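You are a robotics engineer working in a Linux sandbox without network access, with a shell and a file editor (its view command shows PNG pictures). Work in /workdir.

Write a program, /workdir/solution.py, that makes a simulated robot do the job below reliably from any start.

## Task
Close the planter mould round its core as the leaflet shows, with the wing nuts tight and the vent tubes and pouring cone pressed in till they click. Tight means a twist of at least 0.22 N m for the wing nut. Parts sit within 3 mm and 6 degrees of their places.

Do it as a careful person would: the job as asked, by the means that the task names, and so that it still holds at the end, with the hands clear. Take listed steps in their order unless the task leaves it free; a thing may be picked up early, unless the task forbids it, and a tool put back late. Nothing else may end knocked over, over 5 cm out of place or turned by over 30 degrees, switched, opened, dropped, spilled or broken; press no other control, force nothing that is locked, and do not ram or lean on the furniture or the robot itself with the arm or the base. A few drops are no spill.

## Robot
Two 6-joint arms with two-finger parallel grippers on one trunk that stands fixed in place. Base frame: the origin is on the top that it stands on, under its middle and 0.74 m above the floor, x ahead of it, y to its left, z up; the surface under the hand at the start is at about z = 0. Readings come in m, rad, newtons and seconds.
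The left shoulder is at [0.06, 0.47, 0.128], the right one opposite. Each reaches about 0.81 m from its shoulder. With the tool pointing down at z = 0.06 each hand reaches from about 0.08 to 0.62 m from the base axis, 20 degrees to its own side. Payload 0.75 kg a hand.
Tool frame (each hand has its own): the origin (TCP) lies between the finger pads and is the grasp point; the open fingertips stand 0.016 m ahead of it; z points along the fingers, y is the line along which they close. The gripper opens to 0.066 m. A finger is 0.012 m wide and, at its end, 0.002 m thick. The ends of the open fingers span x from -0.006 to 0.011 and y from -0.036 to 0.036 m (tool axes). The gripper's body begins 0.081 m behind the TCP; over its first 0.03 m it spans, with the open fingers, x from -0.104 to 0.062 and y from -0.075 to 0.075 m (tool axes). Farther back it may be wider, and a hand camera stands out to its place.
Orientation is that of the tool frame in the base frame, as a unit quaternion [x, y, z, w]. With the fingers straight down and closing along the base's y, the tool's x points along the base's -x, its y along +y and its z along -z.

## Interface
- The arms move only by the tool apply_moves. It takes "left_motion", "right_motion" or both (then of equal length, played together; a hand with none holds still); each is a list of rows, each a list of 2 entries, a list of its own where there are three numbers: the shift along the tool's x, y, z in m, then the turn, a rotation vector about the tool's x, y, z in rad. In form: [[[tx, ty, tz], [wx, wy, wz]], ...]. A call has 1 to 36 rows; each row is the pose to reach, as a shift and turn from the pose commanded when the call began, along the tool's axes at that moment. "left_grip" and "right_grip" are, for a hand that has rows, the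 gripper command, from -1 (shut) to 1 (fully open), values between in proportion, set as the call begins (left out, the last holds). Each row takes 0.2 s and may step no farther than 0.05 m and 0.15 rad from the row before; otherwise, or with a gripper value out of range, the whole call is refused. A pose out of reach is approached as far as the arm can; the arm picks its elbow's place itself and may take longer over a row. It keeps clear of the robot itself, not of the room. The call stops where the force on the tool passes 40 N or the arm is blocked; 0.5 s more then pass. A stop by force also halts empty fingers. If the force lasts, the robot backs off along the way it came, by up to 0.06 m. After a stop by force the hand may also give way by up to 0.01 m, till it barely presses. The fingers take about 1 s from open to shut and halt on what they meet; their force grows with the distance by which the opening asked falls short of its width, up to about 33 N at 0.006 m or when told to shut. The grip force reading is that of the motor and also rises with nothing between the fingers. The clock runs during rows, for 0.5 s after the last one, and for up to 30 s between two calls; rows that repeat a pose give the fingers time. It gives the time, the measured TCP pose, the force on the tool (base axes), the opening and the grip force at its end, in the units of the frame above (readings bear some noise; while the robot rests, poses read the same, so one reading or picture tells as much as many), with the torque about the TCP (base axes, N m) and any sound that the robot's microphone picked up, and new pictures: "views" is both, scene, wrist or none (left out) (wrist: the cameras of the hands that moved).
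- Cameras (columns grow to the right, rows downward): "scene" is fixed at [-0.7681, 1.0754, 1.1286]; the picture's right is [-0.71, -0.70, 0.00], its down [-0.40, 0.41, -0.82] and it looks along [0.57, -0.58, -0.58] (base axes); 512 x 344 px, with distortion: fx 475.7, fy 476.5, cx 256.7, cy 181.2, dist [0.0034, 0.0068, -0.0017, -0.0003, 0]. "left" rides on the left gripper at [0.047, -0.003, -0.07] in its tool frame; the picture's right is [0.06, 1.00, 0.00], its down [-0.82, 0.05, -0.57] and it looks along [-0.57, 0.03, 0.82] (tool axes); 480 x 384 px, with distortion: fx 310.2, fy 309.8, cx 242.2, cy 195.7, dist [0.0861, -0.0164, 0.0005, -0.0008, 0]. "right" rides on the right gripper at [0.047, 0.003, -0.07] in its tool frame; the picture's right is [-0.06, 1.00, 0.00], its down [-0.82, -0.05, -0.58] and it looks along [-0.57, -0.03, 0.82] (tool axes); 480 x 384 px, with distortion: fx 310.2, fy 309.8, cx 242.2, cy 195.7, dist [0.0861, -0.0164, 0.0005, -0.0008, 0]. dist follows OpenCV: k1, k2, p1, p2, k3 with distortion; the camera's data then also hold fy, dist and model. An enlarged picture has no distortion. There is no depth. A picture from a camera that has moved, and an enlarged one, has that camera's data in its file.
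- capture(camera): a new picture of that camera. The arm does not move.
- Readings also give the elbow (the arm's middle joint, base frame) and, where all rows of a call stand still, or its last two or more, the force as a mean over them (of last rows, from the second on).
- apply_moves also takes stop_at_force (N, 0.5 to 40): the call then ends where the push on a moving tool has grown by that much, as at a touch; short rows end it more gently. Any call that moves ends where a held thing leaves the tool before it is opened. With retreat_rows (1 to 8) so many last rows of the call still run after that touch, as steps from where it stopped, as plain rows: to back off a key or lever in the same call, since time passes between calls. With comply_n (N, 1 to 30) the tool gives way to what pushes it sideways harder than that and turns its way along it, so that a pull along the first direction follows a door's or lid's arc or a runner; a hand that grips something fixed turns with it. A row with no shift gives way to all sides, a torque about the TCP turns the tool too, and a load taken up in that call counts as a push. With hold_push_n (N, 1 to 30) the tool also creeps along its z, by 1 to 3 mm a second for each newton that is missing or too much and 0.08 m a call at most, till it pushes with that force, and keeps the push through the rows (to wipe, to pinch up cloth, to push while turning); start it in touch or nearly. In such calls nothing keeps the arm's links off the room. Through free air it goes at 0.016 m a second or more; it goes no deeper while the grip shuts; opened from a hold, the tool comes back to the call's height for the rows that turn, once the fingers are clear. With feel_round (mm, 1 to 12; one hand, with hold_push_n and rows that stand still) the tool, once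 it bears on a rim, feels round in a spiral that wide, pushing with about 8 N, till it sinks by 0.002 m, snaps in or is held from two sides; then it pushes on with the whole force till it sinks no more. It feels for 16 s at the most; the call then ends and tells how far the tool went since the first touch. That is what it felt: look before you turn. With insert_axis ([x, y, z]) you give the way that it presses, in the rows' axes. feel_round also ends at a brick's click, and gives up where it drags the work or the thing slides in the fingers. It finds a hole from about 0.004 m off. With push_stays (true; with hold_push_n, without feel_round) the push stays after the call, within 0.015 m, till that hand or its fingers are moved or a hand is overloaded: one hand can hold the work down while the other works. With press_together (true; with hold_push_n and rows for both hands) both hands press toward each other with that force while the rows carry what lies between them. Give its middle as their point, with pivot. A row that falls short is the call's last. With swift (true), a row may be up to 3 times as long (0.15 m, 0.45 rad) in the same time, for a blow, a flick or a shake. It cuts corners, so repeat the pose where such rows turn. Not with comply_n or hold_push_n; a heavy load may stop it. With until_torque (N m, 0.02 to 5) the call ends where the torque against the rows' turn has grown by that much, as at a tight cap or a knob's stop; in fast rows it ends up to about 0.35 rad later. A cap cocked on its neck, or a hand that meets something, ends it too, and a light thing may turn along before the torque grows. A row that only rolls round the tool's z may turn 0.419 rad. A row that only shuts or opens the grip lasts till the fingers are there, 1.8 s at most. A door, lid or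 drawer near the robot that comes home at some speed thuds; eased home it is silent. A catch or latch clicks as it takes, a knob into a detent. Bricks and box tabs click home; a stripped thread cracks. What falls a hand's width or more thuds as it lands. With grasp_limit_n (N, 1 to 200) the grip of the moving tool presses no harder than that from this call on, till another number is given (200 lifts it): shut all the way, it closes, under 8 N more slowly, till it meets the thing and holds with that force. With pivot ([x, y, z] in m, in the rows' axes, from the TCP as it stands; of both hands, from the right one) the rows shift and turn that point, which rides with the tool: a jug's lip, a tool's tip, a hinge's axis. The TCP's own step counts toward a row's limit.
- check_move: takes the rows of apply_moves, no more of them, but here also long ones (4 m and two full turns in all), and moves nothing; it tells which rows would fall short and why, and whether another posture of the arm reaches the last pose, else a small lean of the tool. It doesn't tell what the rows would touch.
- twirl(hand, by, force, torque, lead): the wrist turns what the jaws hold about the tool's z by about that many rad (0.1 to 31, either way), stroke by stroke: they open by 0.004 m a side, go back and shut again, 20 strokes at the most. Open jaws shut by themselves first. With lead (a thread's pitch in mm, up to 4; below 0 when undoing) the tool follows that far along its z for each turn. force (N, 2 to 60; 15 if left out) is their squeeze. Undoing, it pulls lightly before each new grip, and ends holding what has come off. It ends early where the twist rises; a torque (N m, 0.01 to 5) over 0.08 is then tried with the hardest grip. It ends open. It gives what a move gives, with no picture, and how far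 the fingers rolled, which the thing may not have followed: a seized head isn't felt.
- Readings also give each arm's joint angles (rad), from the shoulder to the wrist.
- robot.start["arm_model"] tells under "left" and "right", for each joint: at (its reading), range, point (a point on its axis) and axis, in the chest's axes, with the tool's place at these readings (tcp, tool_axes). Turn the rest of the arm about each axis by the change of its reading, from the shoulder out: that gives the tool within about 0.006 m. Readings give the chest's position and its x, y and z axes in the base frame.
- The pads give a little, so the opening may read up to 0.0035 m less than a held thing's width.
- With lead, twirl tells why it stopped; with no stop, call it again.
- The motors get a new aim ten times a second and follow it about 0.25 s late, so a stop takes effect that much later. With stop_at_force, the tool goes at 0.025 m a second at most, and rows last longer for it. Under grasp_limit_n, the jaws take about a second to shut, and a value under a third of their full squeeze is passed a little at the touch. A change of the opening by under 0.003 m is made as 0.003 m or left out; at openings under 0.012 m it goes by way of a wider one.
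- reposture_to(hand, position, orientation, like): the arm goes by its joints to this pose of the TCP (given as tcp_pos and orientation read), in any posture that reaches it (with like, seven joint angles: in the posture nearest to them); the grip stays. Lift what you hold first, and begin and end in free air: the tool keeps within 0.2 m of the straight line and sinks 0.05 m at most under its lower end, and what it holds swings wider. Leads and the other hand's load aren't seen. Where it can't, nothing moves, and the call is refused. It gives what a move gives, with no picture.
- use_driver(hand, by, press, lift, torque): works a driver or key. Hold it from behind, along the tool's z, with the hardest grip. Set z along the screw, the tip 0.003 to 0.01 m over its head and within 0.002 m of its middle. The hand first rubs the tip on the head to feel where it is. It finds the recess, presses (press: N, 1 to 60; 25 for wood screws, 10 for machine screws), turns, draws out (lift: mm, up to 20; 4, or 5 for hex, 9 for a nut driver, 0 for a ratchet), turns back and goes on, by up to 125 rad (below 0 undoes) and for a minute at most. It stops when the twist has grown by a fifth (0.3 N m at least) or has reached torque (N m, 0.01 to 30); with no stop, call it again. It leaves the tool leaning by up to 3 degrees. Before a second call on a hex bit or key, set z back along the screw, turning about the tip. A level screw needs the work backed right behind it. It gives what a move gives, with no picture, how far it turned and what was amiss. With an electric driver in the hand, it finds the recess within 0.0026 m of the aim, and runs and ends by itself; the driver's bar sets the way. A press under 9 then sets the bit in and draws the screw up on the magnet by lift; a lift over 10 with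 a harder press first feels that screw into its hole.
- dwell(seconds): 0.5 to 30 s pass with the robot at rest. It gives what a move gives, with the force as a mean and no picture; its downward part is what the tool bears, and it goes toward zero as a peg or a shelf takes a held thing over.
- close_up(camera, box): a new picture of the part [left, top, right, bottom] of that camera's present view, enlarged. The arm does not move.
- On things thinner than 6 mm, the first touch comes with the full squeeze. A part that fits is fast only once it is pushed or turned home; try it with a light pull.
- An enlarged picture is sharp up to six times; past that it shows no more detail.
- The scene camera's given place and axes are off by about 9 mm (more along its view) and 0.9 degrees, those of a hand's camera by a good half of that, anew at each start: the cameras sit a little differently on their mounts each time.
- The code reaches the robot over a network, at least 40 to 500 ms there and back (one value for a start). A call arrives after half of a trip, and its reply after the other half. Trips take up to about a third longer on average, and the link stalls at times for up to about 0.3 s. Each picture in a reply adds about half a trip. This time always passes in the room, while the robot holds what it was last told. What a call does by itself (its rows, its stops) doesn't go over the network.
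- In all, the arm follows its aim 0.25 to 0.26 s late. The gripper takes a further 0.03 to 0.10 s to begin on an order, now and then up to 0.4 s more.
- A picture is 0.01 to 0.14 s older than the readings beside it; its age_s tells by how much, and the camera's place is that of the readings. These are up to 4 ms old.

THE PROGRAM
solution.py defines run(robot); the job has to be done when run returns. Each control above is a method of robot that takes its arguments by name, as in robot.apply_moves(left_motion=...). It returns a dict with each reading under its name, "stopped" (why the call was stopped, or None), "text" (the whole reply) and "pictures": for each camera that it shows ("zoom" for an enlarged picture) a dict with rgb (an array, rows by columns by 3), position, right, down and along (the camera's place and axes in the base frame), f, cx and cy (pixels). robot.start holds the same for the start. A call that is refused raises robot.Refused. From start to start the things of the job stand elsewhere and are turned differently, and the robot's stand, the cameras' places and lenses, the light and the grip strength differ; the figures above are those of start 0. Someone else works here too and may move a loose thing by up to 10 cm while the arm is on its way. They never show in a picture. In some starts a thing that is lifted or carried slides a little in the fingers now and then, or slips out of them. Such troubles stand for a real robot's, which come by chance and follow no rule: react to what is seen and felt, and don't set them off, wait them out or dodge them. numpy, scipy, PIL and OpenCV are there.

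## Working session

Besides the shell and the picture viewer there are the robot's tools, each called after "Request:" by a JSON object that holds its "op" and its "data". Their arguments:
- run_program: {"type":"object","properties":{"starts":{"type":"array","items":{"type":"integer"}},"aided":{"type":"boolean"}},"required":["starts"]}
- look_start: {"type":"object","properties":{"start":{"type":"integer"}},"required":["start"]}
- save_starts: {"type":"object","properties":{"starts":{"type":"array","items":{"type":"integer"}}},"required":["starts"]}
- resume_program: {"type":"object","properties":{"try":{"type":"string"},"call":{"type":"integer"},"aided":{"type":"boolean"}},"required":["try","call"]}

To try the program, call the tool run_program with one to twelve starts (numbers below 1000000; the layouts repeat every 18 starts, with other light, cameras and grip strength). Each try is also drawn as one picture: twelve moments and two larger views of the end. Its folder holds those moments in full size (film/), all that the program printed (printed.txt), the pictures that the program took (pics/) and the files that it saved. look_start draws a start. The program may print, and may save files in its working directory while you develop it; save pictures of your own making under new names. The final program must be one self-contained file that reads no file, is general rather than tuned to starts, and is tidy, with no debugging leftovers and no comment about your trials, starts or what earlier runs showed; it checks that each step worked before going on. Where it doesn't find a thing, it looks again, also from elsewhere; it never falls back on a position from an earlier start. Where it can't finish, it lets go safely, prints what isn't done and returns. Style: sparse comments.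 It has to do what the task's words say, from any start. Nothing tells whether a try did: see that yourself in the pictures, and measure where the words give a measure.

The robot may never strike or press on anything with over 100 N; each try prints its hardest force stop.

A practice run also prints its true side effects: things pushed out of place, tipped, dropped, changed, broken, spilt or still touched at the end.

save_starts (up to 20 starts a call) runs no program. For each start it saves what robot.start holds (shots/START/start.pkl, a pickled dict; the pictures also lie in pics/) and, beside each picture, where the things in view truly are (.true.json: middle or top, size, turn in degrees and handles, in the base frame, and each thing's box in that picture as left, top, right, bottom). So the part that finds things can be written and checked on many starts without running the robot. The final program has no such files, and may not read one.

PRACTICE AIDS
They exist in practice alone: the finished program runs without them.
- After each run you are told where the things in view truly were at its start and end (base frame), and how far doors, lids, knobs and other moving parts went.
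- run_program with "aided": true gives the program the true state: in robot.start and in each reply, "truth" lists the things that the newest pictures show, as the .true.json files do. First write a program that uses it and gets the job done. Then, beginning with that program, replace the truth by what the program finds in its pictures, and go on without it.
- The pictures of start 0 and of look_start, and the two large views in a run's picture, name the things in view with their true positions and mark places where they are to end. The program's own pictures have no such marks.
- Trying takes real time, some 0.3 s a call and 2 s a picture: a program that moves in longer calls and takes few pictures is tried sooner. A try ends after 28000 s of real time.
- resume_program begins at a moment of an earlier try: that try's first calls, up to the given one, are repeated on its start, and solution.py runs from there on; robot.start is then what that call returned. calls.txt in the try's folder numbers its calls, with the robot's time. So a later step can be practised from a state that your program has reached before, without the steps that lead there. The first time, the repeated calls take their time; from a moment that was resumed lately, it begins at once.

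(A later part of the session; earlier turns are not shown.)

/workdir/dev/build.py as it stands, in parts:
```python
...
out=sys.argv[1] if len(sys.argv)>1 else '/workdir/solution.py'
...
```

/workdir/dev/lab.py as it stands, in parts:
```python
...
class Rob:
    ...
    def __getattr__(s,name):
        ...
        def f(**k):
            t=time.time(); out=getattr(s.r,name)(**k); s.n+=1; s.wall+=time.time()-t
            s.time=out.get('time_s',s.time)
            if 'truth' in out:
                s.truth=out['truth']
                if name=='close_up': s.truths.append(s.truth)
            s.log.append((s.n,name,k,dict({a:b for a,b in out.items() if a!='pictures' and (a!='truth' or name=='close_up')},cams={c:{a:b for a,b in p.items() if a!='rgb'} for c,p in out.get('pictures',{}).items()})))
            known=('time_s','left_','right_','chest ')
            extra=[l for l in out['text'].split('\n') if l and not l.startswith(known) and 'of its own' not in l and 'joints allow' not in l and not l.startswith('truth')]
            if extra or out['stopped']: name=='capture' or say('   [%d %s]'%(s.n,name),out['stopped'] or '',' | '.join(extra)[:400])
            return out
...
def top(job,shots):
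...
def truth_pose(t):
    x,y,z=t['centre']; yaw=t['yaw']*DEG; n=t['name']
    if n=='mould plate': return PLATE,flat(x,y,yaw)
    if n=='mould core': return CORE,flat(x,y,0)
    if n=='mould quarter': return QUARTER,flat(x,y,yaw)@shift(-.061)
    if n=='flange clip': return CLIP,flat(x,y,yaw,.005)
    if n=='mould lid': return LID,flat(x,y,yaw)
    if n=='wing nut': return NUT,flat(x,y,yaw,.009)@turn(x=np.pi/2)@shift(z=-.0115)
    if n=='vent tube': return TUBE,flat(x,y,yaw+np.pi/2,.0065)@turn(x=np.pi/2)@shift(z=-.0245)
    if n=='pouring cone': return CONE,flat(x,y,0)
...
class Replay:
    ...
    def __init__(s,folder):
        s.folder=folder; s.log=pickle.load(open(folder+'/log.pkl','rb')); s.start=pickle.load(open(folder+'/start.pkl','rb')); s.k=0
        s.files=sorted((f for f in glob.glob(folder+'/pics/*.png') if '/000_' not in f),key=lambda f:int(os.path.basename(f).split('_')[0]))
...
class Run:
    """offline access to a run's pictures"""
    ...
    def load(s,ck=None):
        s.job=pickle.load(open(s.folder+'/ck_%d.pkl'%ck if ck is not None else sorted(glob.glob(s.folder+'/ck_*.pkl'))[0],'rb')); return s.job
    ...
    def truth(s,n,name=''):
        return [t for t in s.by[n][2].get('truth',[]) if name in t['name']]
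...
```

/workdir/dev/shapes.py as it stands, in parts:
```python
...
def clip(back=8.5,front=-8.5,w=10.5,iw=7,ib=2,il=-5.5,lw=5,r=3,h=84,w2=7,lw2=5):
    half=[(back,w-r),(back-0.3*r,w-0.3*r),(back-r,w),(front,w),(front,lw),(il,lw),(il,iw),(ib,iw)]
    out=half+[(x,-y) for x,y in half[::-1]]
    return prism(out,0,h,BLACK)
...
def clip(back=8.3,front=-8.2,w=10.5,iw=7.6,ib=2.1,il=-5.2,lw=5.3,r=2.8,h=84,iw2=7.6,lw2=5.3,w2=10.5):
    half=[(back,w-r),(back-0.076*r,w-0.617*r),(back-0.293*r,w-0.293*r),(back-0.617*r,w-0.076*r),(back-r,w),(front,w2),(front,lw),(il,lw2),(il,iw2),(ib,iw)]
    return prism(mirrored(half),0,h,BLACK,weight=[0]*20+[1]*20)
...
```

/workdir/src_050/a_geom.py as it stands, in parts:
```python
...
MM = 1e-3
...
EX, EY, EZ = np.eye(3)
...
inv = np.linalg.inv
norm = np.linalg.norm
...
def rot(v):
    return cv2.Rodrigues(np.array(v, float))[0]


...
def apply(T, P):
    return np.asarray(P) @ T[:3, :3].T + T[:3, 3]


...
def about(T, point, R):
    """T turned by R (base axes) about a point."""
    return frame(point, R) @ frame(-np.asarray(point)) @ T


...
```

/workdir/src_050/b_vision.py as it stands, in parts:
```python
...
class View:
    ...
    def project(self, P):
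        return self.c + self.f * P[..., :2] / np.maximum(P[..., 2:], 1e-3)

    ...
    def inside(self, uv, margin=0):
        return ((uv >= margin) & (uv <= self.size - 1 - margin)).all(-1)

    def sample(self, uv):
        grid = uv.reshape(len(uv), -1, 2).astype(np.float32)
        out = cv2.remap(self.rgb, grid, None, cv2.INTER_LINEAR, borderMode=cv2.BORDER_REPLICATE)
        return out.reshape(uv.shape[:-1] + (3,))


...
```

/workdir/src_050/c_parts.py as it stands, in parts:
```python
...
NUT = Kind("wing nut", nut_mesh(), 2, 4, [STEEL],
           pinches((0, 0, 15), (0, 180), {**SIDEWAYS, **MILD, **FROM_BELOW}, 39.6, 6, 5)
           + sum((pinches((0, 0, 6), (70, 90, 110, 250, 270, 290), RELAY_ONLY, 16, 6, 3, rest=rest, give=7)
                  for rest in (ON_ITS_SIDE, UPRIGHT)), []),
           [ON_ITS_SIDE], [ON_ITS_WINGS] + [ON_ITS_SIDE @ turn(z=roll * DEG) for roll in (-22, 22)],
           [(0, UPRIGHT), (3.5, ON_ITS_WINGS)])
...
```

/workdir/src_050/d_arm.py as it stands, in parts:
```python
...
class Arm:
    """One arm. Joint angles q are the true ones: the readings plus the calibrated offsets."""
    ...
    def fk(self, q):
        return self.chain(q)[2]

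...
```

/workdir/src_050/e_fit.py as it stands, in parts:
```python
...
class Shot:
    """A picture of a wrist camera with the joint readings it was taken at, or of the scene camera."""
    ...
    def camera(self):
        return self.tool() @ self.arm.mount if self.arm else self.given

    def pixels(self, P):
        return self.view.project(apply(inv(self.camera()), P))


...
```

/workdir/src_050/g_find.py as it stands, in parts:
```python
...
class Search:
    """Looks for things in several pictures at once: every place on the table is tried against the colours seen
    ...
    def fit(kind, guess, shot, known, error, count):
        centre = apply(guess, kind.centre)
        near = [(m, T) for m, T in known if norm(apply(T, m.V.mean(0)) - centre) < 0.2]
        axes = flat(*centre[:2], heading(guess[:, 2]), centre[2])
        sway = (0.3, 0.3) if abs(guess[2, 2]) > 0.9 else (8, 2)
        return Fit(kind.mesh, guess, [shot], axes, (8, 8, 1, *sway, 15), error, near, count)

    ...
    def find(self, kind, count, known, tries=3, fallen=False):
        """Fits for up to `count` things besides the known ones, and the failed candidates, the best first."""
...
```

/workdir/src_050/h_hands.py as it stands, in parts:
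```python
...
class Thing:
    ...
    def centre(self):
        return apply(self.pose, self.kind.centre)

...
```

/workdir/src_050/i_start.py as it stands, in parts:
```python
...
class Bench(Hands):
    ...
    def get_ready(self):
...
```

```bash
cd /workdir && for f in runs/04[3-8]_*/o.txt; do awk '/^== step 18/{p=1} p' $f | grep -E "gone|pressed|snap|pop|TROUB" | sed 's/.*snap.*/SNAP/' | cut -c1-75 | tr '\n' '|' | sed 's/  */ /g' | cut -c1-330; echo; done | grep . ; echo; grep -h -A1 "take wing" runs/04[4-6]_*/o.txt | grep locate | awk -F"]" '{print $1}' | tr -d "[',a-z" | awk '{m=0; for(i=1;i<=NF;i++){split($i,a,"/"); if(a[1]>m)m=a[1]}; printf "%s ",m}' | tr ' ' '\n' | sort -n | tr '\n' ' '
```

```text
SNAP|
 pressed 16 [309.4 1.9 179.7] [-0.4 1.5 20.2] 0.0507|SNAP| pressed 20 [309.4 1.5 179. ] [-1.3 -0.8 24.4] 0.0507| [773 apply_moves] heard: pop|
SNAP|
 pressed 16 [226.9 83.9 181. ] [-0.2 -1.2 20.4] 0.0484|SNAP| pressed 20 [226.5 83.6 179.8] [-0.4 -4.5 24.2] 0.0484| [917 apply_moves] heard: pop|
 gone 17.8 True| pressed 16 [185.8 86.5 179.9] [-5.9 -4.8 19.8] 0.0494|SNAP| pressed 20 [185.1 85.8 179.1] [-5. -2.6 25.2] 0.0494| [884 apply_moves] heard: pop|
 TROUBLE the fingers did not get round a pouring cone|SNAP| gone 17.9 True|
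 gone 17.9 False|SNAP| pressed 16 [255.4 27.8 179.5] [ 0.2 0.2 19.7] 0.0502|
 gone 17.0 False| pressed 16 [296. 89.5 178.9] [ 0.2 2. 14.3] 0.05| pressed 20 [296.7 89.7 178.6] [-1.8 -2.2 19.3] 0.05| pressed 24 [298. 89.5 177.9] [-2.6 -1.8 25.5] 0.0492| [819 apply_moves] heard: pop, pop| pressed 20 [298.5 88.9 169.1] [ 3. -3.3 15.5] 0.0144|SNAP| pressed 25 [299. 88.6 167. ] [ 2.1 0.2 27.6] 0.0133|
 gone 20.4 False| pressed 16 [246.4 126.9 177.2] [-1.2 5.7 17.7] 0.0486|SNAP| pressed 20 [246.1 127.5 176.1] [-1.6 6.3 22.6] 0.0486| [847 apply_moves] heard: pop| TROUBLE the mould was not where it had been|
 gone 18.5 False| pressed 16 [375.3 22.3 177.3] [-0.2 -0.4 21.3] 0.0508|SNAP| pressed 20 [375.2 21.9 176.8] [-1.5 -2.5 23.8] 0.0508| [750 apply_moves] heard: pop|
SNAP| gone 17.9 False|
 gone 18.5 True| pressed 16 [287.7 10.6 177. ] [ 0.2 3.9 18.3] 0.0495|SNAP| pressed 20 [287.8 10.7 175.9] [ 1.4 3.4 22.6] 0.0495| [919 apply_moves] heard: pop|
 TROUBLE a pouring cone went missing| TROUBLE a pouring cone went missing| TROUBLE a pouring cone went missing| TROUBLE a pouring cone went missing| TROUBLE a pouring cone went missing| TROUBLE a pouring cone went missing| TROUBLE a pouring cone went missing| TROUBLE a pouring cone went missing|
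SNAP| gone 18.6|
 gone 16.4| pressed 16 [286.9 -0.8 182.5] [ 6.2 11.7 0.5] 0.0489| pressed 20 [286.4 -1.8 182.2] [ 9.8 15.8 4.2] 0.0489| pressed 24 [286.6 -0.7 180.6] [4.7 9. 0.7] 0.0494| pressed 20 [291.1 0.6 171. ] [ 3.8 -8.2 5.1] 0.0143|SNAP| pressed 25 [291.1 -0.5 169.5] [ 3.3 -5.9 4.7] 0.0135|
 gone 17.8| pressed 16 [286.9 13.1 178.9] [-2.1 0.3 -0.5] 0.0493|SNAP| pressed 20 [285.8 12.6 177. ] [5.4 6.7 3.6] 0.0492|
 gone 17.0| pressed 16 [213.1 -1.8 182.3] [-2.3 -6.1 -4. ] 0.0508| pressed 20 [212.6 -3.3 181.9] [-3.4 -8.8 -8.3] 0.0508| pressed 24 [212.5 -4.4 182.3] [-1. -5.9 -5.8] 0.0508| pressed 20 [217. -3.3 170.4] [ 2. -7.8 4.9] 0.0145|SNAP| pressed 25 [217.2 -4.2 169. ] [-2.4 5.6 -0.6] 0.0142|
SNAP| gone 18.0|
 gone 16.9| pressed 16 [300.8 18. 181.1] [-1.1 -2.4 -0.2] 0.049| pressed 20 [301.8 17.1 180.5] [-1.5 -2.9 -1.4] 0.0487| pressed 24 [302.3 16.6 179.6] [ 0. -0.9 -0.1] 0.049| pressed 20 [306.9 18.2 169. ] [-4.2 7.1 -4.3] 0.0142|SNAP| pressed 25 [307.2 16.9 167.3] [-4.8 6. -4.5] 0.0133|
 gone 17.5| pressed 16 [310.8 4.9 180.7] [5.4 7.3 4.6] 0.0508| pressed 20 [309.8 3.9 180.7] [5.2 8. 4.2] 0.0508| pressed 24 [308.5 2.8 180.1] [ 6.8 10.2 4.8] 0.0509| pressed 20 [310.5 5. 170.8] [-0.6 2.8 -2.4] 0.0151|SNAP| pressed 25 [311.9 4. 169.6] [-3.4 5.2 -1.5] 0.0145|
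 gone 16.7| pressed 16 [233.6 87.9 183.8] [-0.8 1.9 1.3] 0.0487|SNAP| pressed 20 [234.6 87.6 182.5] [-0.1 5.9 1.1] 0.0484|
SNAP| gone 18.7|
SNAP| gone 18.6|
SNAP| gone 17.7|
 gone 18.8| pressed 16 [219.6 79.4 177.4] [-0.1 -4.9 -1.1] 0.0486| pressed 20 [220.5 79.3 177.1] [-1.5 -9.8 -4.3] 0.0486| pressed 24 [221.1 80.4 175.4] [-1.1 1.3 2.9] 0.0486|SNAP| pressed 20 [225.5 81.5 169.7] [-2.6 2.1 0.8] 0.0146|

0.09 0.11 0.24 0.54 0.57 0.60 0.61 0.61 0.61 0.63 0.65 0.65 0.65 0.66 0.66 0.66 0.67 0.68 0.68 0.68 0.69 0.69 0.69 0.69 0.69 0.69 0.69 0.70 0.70 0.70 0.70 0.70 0.70 0.70 0.71 0.71 0.71 0.71 0.71 0.71 0.71 0.71 0.71 0.71 0.72 0.72 0.72 0.72 0.72 0.72 0.72 0.72 0.72 0.72 0.72 0.73 0.73 0.73 0.73 0.73 0.73 0.73 0.73 0.73 0.73 0.73 0.73 0.74 0.74 0.74 0.74 0.74 0.74 0.74 0.74 0.74 0.74 0.74 0.74 0.74 0.75 0.75 0.75 0.75 0.75 0.75 0.75 0.75 0.75 0.75 0.75 0.76 0.76 0.76 0.76 0.76 0.76 0.76 0.76 0.76 0.76 0.77 0.77 0.77 0.77 0.77 0.77 0.77 0.77 0.77 0.77 0.78 0.78 0.78 0.78 0.78 0.78 0.78 0.78 0.78 0.78 0.79 0.79 0.79 0.79 0.79 0.79 0.79 0.79 0.79 0.79 0.79 0.80 0.80 0.80 0.80 0.80 0.80 0.80 0.80 0.80 0.81 0.81 0.81 0.81 0.81 0.81 0.81 0.81 0.82 0.82 0.82 0.82 0.83 0.83 0.84 0.84 0.84 0.84 0.84 0.84 0.85 0.86 0.86 0.86 0.87 
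```

```bash
cd /workdir/dev && cat > t_ph.py <<'EOF'
# collects real and false nut fits from dev runs
from lab import *
import sys,time
cv2.setNumThreads(1)
part=int(sys.argv[1]); t0=time.time(); rng=np.random.default_rng(part); out=[]
runs=sorted(glob.glob('/workdir/runs/046_*')+glob.glob('/workdir/runs/045_*'))
runs=[r for r in runs if os.path.exists(r+'/log.pkl') and os.path.exists(r+'/ck_1.pkl')][part::2]
for r in runs:
    t1=time.time()
    R=Run(os.path.basename(r),1); job=R.job
    ns=[n for n in R.pics if R.by[n][0]=='close_up' and n>12 and R.by[n][1]['box']==[0,0,480,384]]
    def nuts(n): return [np.array(t['centre']) for t in R.truth(n,'wing nut')]
    every=[c for n in ns for c in nuts(n)]
    order=sorted(ns,key=lambda n:rng.random()-0.5*any(c[2]<.02 for c in nuts(n)))
    for n in order:
        if time.time()-t1>170/len(runs): break
        shot=R.shot(n); C=shot.camera()
        if C[2,2]>-0.5: continue
        c=(C[:3,3]-C[:3,2]*C[2,3]/C[2,2])[:2]; h=min(0.2,0.7*C[2,3])
        fits=Search([shot],c-h,c+h).find(NUT,3,[],3,True)
        for f in fits:
            d=min([norm(f.centre[:2]-p[:2]) for p in every],default=1); dd=min([norm(f.centre-p) for p in nuts(n)],default=1)
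            lab=1 if dd<0.009 else 0 if d>0.035 else -1
            if lab>=0 and f.support>0.25: out.append((os.path.basename(r),n,lab,f.pose,f.support,f.seen))
pickle.dump(out,open('/workdir/tmp/ph%d.pkl'%part,'wb')); print(len(runs),len(out),sum(o[2] for o in out),time.time()-t0)
EOF
export OMP_NUM_THREADS=1 OPENBLAS_NUM_THREADS=1; (timeout 400 python t_ph.py 0 & timeout 400 python t_ph.py 1; wait)
```

```text
6 241 13 179.82286834716797
6 205 10 181.59805297851562
```

Request:
{"op": "save_starts", "data": {"starts": [112,113,116,118,120]}}

```text
shots/112: start.pkl, pics/000_scene.true.json, pics/000_right.true.json, pics/000_left.true.json
shots/113: start.pkl, pics/000_scene.true.json, pics/000_right.true.json, pics/000_left.true.json
shots/116: start.pkl, pics/000_scene.true.json, pics/000_right.true.json, pics/000_left.true.json
shots/118: start.pkl, pics/000_scene.true.json, pics/000_right.true.json, pics/000_left.true.json
shots/120: start.pkl, pics/000_scene.true.json, pics/000_right.true.json, pics/000_left.true.json
```

```bash
cd /workdir/dev && cat > t_ph2.py <<'EOF'
# more real nut fits
from lab import *
import sys,time
cv2.setNumThreads(1)
t0=time.time(); rng=np.random.default_rng(0); out=[]
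runs=[r for r in sorted(glob.glob('/workdir/runs/046_*')+glob.glob('/workdir/runs/044_*')) if os.path.exists(r+'/log.pkl') and os.path.exists(r+'/ck_1.pkl')]
for r in runs:
    t1=time.time()
    R=Run(os.path.basename(r),1); job=R.job
    ns=[n for n in R.pics if R.by[n][0]=='close_up' and n>12 and R.by[n][1]['box']==[0,0,480,384]]
    jobs=[(n,t) for n in ns for t in R.truth(n,'wing nut') if t['centre'][2]<0.0135]
    rng.shuffle(jobs)
    for n,t in jobs:
        if time.time()-t1>100/len(runs): break
        shot=R.shot(n); c=np.array(t['centre'])
        if not shot.view.inside(shot.pixels(c),15) or norm(c-shot.camera()[:3,3])>0.55: continue
        if abs(t['tilt']-90)>5: continue
        g=truth_pose(t)[1]
        f=max((Search.fit(NUT,about(g,c,rot(k*np.pi*EZ)),shot,[],4*MM,120) for k in (0,1)),key=lambda f:f.support)
        if f.seen>25: out.append((os.path.basename(r),n,1,f.pose,f.support,f.seen))
pickle.dump(out,open('/workdir/tmp/ph2.pkl','wb')); print(len(runs),len(out),np.percentile([o[4] for o in out],[5,10,25,50,75]).round(2),time.time()-t0)
EOF
cat > replay.py <<'EOF'
"""re-does get_ready on the pictures of a self-contained run"""
from lab import *
import lab,sys,json
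class Fake:
    class Refused(Exception): pass
    def __init__(s,run):
        s.folder='/workdir/runs/'+run; s.start=pickle.load(open('/workdir/shots/%s/start.pkl'%run.split('start')[1],'rb'))
        files=sorted((f for f in glob.glob(s.folder+'/pics/*.png') if '/000_' not in f),key=lambda f:int(os.path.basename(f).split('_')[0]))
        calls=[int(l.split()[0]) for l in open(s.folder+'/calls.txt') if l.split()[3] in('close_up','capture')]
        s.files=dict(zip(calls,files)); s.todo=calls; s.n=0; s.time=0
    def pic(s,n=None):
        s.n=n or s.todo.pop(0); f=s.files[s.n]
        return dict(json.load(open(f[:-3]+'json')),rgb=cv2.imread(f)[:,:,::-1].copy())
    def capture(s,camera): return dict(pictures={camera:s.pic()})
def shot_of(arm,pic,gap=None):
    if gap is not None: arm.gap=gap
    sh=Shot(arm,pic); arm.q=sh.read+arm.offset; arm.tool=arm.fk(arm.q); return sh
class Again(Job):
    def park(s,arm): pass
    def travel(s,arm,T,opening=None): arm.gap=opening or arm.gap
    def shoot(s,arm,*a): return shot_of(arm,s.robot.pic())
    def note(s,what,*a):
        if what=='stock': s.shots=a[0]
        if what=='found': print('found',a[0].name,'|'.join('%.2f (%.3f,%.3f)'%(f.support,*f.centre[:2]) for f in a[1]),s.robot.n)
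Arm.set_fingers=lambda a,o:setattr(a,'gap',o)
if __name__=='__main__':
    for run in sys.argv[1:]:
        job=Again(Fake(run)); job.get_ready(); print(run,'last picture',job.robot.n)
        pickle.dump(job,open('/workdir/tmp/job_%s.pkl'%run,'wb')); cv2.imwrite('/workdir/tmp/top_%s.png'%run,top(job,job.shots))
EOF
export OMP_NUM_THREADS=1 OPENBLAS_NUM_THREADS=1; (timeout 300 python t_ph2.py & timeout 300 python replay.py 050_start120 050_start116; wait)
```

```text
24 299 [0.4  0.49 0.66 0.73 0.79] 31.270697116851807
found lid 0.76 (0.295,-0.192) 65
found quarter 0.79 (0.457,0.219)|0.64 (0.386,0.355)|0.62 (0.380,0.576)|0.59 (0.503,0.429)|0.39 (0.444,0.366)|0.25 (0.421,0.562)|0.16 (0.460,0.442)|0.09 (0.323,0.567) 65
found core 0.71 (0.513,0.091) 65
found vent block 0.70 (0.412,-0.231)|0.50 (0.280,-0.581) 65
found clip block 0.62 (0.339,0.444)|0.41 (0.294,-0.578)|0.30 (0.256,-0.606) 65
found clip 0.70 (0.364,0.445)|0.68 (0.260,0.442)|0.63 (0.312,0.442)|0.61 (0.418,0.444) 65
found clip  65
found vent tube 0.73 (0.346,-0.451)|0.72 (0.383,-0.419)|0.57 (0.473,-0.212)|0.56 (0.500,-0.191)|0.53 (0.234,-0.376)|0.38 (0.371,-0.430)|0.31 (0.214,-0.376) 65
found pouring cone 0.84 (0.073,-0.285)|0.38 (0.042,-0.263)|0.31 (0.058,-0.124)|0.24 (0.648,0.341) 65
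found wing nut 0.87 (0.097,-0.061)|0.80 (0.473,-0.022)|0.77 (0.071,-0.146)|0.56 (0.453,-0.011)|0.53 (0.136,-0.253)|0.50 (0.146,0.393)|0.49 (0.069,-0.127)|0.42 (0.121,0.371) 65
050_start120 last picture 65
found lid 0.74 (0.092,-0.161) 64
found quarter 0.80 (0.417,0.199)|0.66 (0.489,0.307)|0.62 (0.214,0.219)|0.58 (0.285,0.495)|0.27 (0.452,0.259)|0.18 (0.284,0.225) 64
found core 0.80 (0.472,-0.024) 64
found vent block 0.89 (0.417,-0.281) 64
found clip block 0.67 (0.311,0.388)|0.40 (0.244,-0.609)|0.38 (0.222,-0.609) 64
found clip 0.74 (0.285,0.387)|0.71 (0.336,0.390)|0.69 (0.233,0.384)|0.64 (0.389,0.393) 64
found clip  64
found vent tube 0.82 (0.157,-0.001)|0.77 (0.428,-0.453)|0.71 (0.402,-0.128)|0.66 (0.355,-0.118)|0.31 (0.380,-0.121) 64
found pouring cone 0.88 (0.274,-0.218)|0.51 (0.689,0.109) 64
found wing nut 0.76 (0.510,-0.290)|0.73 (0.069,-0.297)|0.69 (0.309,-0.413)|0.67 (0.577,-0.368)|0.55 (0.500,-0.276)|0.51 (0.457,-0.178)|0.42 (0.686,0.210) 64
050_start116 last picture 64
```

```bash
cd /workdir/dev && cat > t_ph3.py <<'EOF'
from lab import *
import sys,time
cv2.setNumThreads(1)
data=sum((pickle.load(open('/workdir/tmp/ph%d.pkl'%k,'rb')) for k in range(3)),[])
data.sort(key=lambda o:o[:2]); R=None; rows=[]
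part=int(sys.argv[1]); names=sorted({o[0] for o in data})[part::2]
for run,n,lab,pose,sup,seen in data:
    if run not in names: continue
    if R is None or not R.folder.endswith(run): R=Run(run,1); last=None
    if last!=n: shot=R.shot(n); last=n
    f=Search.fit(NUT,pose,shot,[],1.5*MM,120); e=f.edges[0]; C=inv(shot.camera())
    if len(e.P)<5: continue
    uv=e.view.project(apply(C@f.pose,e.P)); nrm=e.normal; tan=nrm[:,::-1]*[1,-1]
    s=np.arange(-4,5)
    grid=uv[:,None,None]+s[:,None,None]*nrm[:,None,None]+s[:,None]*tan[:,None,None]
    patch=np.sqrt(e.view.sample(grid)+0.01).astype(np.float16)
    c=apply(f.pose,NUT.centre); sc=shot.view.f/norm(c-shot.camera()[:3,3])*1e-3
    rows.append(dict(run=run,n=n,lab=lab,sup=f.support,seen=f.seen,patch=patch,w=e.weight,P=e.P,sides=e.sides,strength=e.strength,scale=sc,pose=f.pose))
pickle.dump(rows,open('/workdir/tmp/feat%d.pkl'%part,'wb')); print(len(rows))
EOF
export OMP_NUM_THREADS=1 OPENBLAS_NUM_THREADS=1; (timeout 300 python t_ph3.py 0 & timeout 300 python t_ph3.py 1; wait)
cat > t_ph4.py <<'EOF'
import pickle,numpy as np
rows=sum((pickle.load(open('/workdir/tmp/feat%d.pkl'%k,'rb')) for k in range(2)),[])
lab=np.array([r['lab'] for r in rows]); sc=np.array([r['scale'] for r in rows]); sup=np.array([r['sup'] for r in rows])
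def al(r,c,w=1,off=1,k=1,rect=False):
    p=r['patch'].astype(np.float32)
    gn=((p[:,2:,1:-1]-p[:,:-2,1:-1])**2).sum(-1); gt=((p[:,1:-1,2:]-p[:,1:-1,:-2])**2).sum(-1)
    gn=gn[:,:,3-w:4+w].mean(2); gt=gt[:,:,3-w:4+w].mean(2)
    gn=gn[:,3-off:4+off].mean(1); gt=gt[:,3-off:4+off].mean(1)
    v=(gn-k*gt)/(gn+k*gt+c*c)
    return np.maximum(v,0) if rect else v
def mean(r,v): return v@r['w']/(r['w'].sum()+3)
def report(name,v):
    out=name.ljust(26)
    for m in (sc<1.3,sc>=1.3):
        P,N=v[m&(lab==1)&(sup>0.4)],v[m&(lab==0)]
        t=np.percentile(P,4)
        out+=' | pos %s neg %s  fp@4%%: %d/%d'%(np.percentile(P,[2,10,50]).round(2),np.percentile(N,[50,90,98,100]).round(2),(N>t).sum(),len(N))
    print(out)
if __name__=='__main__':
    print([(int((m&(lab==1)).sum())) for m in (sc<1.3,sc>=1.3)])
    report('support',sup)
    for c in (0.015,0.03):
        for k in (1,3,6):
            for rect in (False,True):
                report('c%.3f k%d r%d'%(c,k,rect),np.array([mean(r,al(r,c,1,1,k,rect)) for r in rows]))
    for k in (1,3): report('x strength k%d'%k,np.array([mean(r,r['strength']*al(r,0.005,1,1,k,True)) for r in rows]))
EOF
timeout 100 python t_ph4.py
```

```text
370
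375
[198, 124]
support                    | pos [0.42 0.52 0.74] neg [0.51 0.65 0.71 0.76]  fp@4%: 231/308 | pos [0.46 0.66 0.75] neg [0.43 0.57 0.69 0.79]  fp@4%: 17/115
c0.015 k1 r0               | pos [-0.02  0.14  0.37] neg [0.21 0.38 0.47 0.62]  fp@4%: 286/308 | pos [0.21 0.49 0.6 ] neg [0.24 0.43 0.6  0.68]  fp@4%: 34/115
c0.015 k1 r1               | pos [0.19 0.29 0.44] neg [0.36 0.49 0.56 0.65]  fp@4%: 294/308 | pos [0.37 0.55 0.65] neg [0.37 0.52 0.66 0.7 ]  fp@4%: 37/115
c0.015 k3 r0               | pos [-0.33 -0.19  0.04] neg [-0.06  0.14  0.25  0.5 ]  fp@4%: 300/308 | pos [-0.06  0.21  0.37] neg [-0.03  0.23  0.4   0.48]  fp@4%: 55/115
c0.015 k3 r1               | pos [0.06 0.13 0.25] neg [0.21 0.36 0.47 0.6 ]  fp@4%: 291/308 | pos [0.22 0.36 0.48] neg [0.25 0.4  0.51 0.56]  fp@4%: 48/115
c0.015 k6 r0               | pos [-0.51 -0.39 -0.17] neg [-0.25 -0.02  0.1   0.42]  fp@4%: 302/308 | pos [-0.25  0.01  0.18] neg [-0.19  0.07  0.25  0.32]  fp@4%: 54/115
c0.015 k6 r1               | pos [0.03 0.06 0.15] neg [0.14 0.29 0.39 0.57]  fp@4%: 292/308 | pos [0.14 0.24 0.37] neg [0.18 0.31 0.41 0.46]  fp@4%: 58/115
c0.030 k1 r0               | pos [-0.02  0.13  0.35] neg [0.19 0.36 0.45 0.6 ]  fp@4%: 291/308 | pos [0.19 0.45 0.57] neg [0.22 0.42 0.57 0.65]  fp@4%: 36/115
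c0.030 k1 r1               | pos [0.17 0.26 0.42] neg [0.33 0.46 0.53 0.63]  fp@4%: 298/308 | pos [0.33 0.5  0.62] neg [0.33 0.47 0.62 0.67]  fp@4%: 31/115
c0.030 k3 r0               | pos [-0.3  -0.19  0.03] neg [-0.06  0.15  0.25  0.49]  fp@4%: 292/308 | pos [-0.06  0.21  0.35] neg [0.01 0.24 0.37 0.47]  fp@4%: 59/115
c0.030 k3 r1               | pos [0.06 0.12 0.24] neg [0.2  0.34 0.46 0.58]  fp@4%: 290/308 | pos [0.2  0.34 0.46] neg [0.23 0.37 0.49 0.54]  fp@4%: 49/115
c0.030 k6 r0               | pos [-0.47 -0.37 -0.17] neg [-0.23 -0.01  0.11  0.42]  fp@4%: 298/308 | pos [-0.22  0.01  0.17] neg [-0.15  0.1   0.24  0.32]  fp@4%: 63/115
c0.030 k6 r1               | pos [0.03 0.06 0.15] neg [0.13 0.28 0.38 0.56]  fp@4%: 289/308 | pos [0.13 0.23 0.35] neg [0.16 0.29 0.4  0.45]  fp@4%: 57/115
x strength k1              | pos [0.13 0.22 0.4 ] neg [0.26 0.39 0.46 0.61]  fp@4%: 289/308 | pos [0.26 0.42 0.55] neg [0.25 0.39 0.54 0.56]  fp@4%: 37/115
x strength k3              | pos [0.05 0.11 0.22] neg [0.16 0.3  0.37 0.57]  fp@4%: 292/308 | pos [0.16 0.3  0.42] neg [0.17 0.31 0.42 0.46]  fp@4%: 41/115
```

```bash
cd /workdir/dev && cat > t_ph5.py <<'EOF'
from lab import *
import t_ph4 as F, sys
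rows=F.rows
def crops(sel,out):
    ims={}; R=None
    for k in sorted(sel,key=lambda k:rows[k]['run']):
        r=rows[k]
        if R is None or not R.folder.endswith(r['run']): R=Run(r['run'],1)
        shot=R.shot(r['n']); c=shot.pixels(apply(r['pose'],NUT.centre)); h=40*r['scale']; z=120/(2*h)
        M=np.array([[z,0,60-z*c[0]],[0,z,60-z*c[1]]])
        im=(np.clip(cv2.warpAffine(shot.view.rgb,M,(120,120),flags=cv2.INTER_CUBIC)*1.3,0,1)*255).astype(np.uint8)[:,:,::-1].copy()
        for p in shot.pixels(apply(r['pose'],r['P']))[::2]: cv2.circle(im,tuple(int(v) for v in M@np.r_[p,1]),0,(0,255,0),-1)
        cv2.putText(im,'%.2f %.1f'%(r['sup'],r['scale']),(2,10),0,.35,(0,255,255),1); ims[k]=im
    L=[ims[k] for k in sel]
    while len(L)%12: L.append(L[0]*0)
    cv2.imwrite(out,np.vstack([np.hstack(L[i:i+12]) for i in range(0,len(L),12)]))
if __name__=='__main__':
    o=np.argsort(-F.sup); neg=[k for k in o if F.lab[k]==0]; pos=[k for k in o[::-1] if F.lab[k]==1]
    crops([k for k in neg if F.sc[k]>=1.3][:24]+[k for k in neg if F.sc[k]<1.3][:108:3]+[k for k in pos if F.sc[k]>=1.3][:12]+[k for k in pos if F.sc[k]<1.3][:48:2],'/workdir/tmp/ph.png')
EOF
timeout 200 python t_ph5.py
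```

```text
(no output)
```

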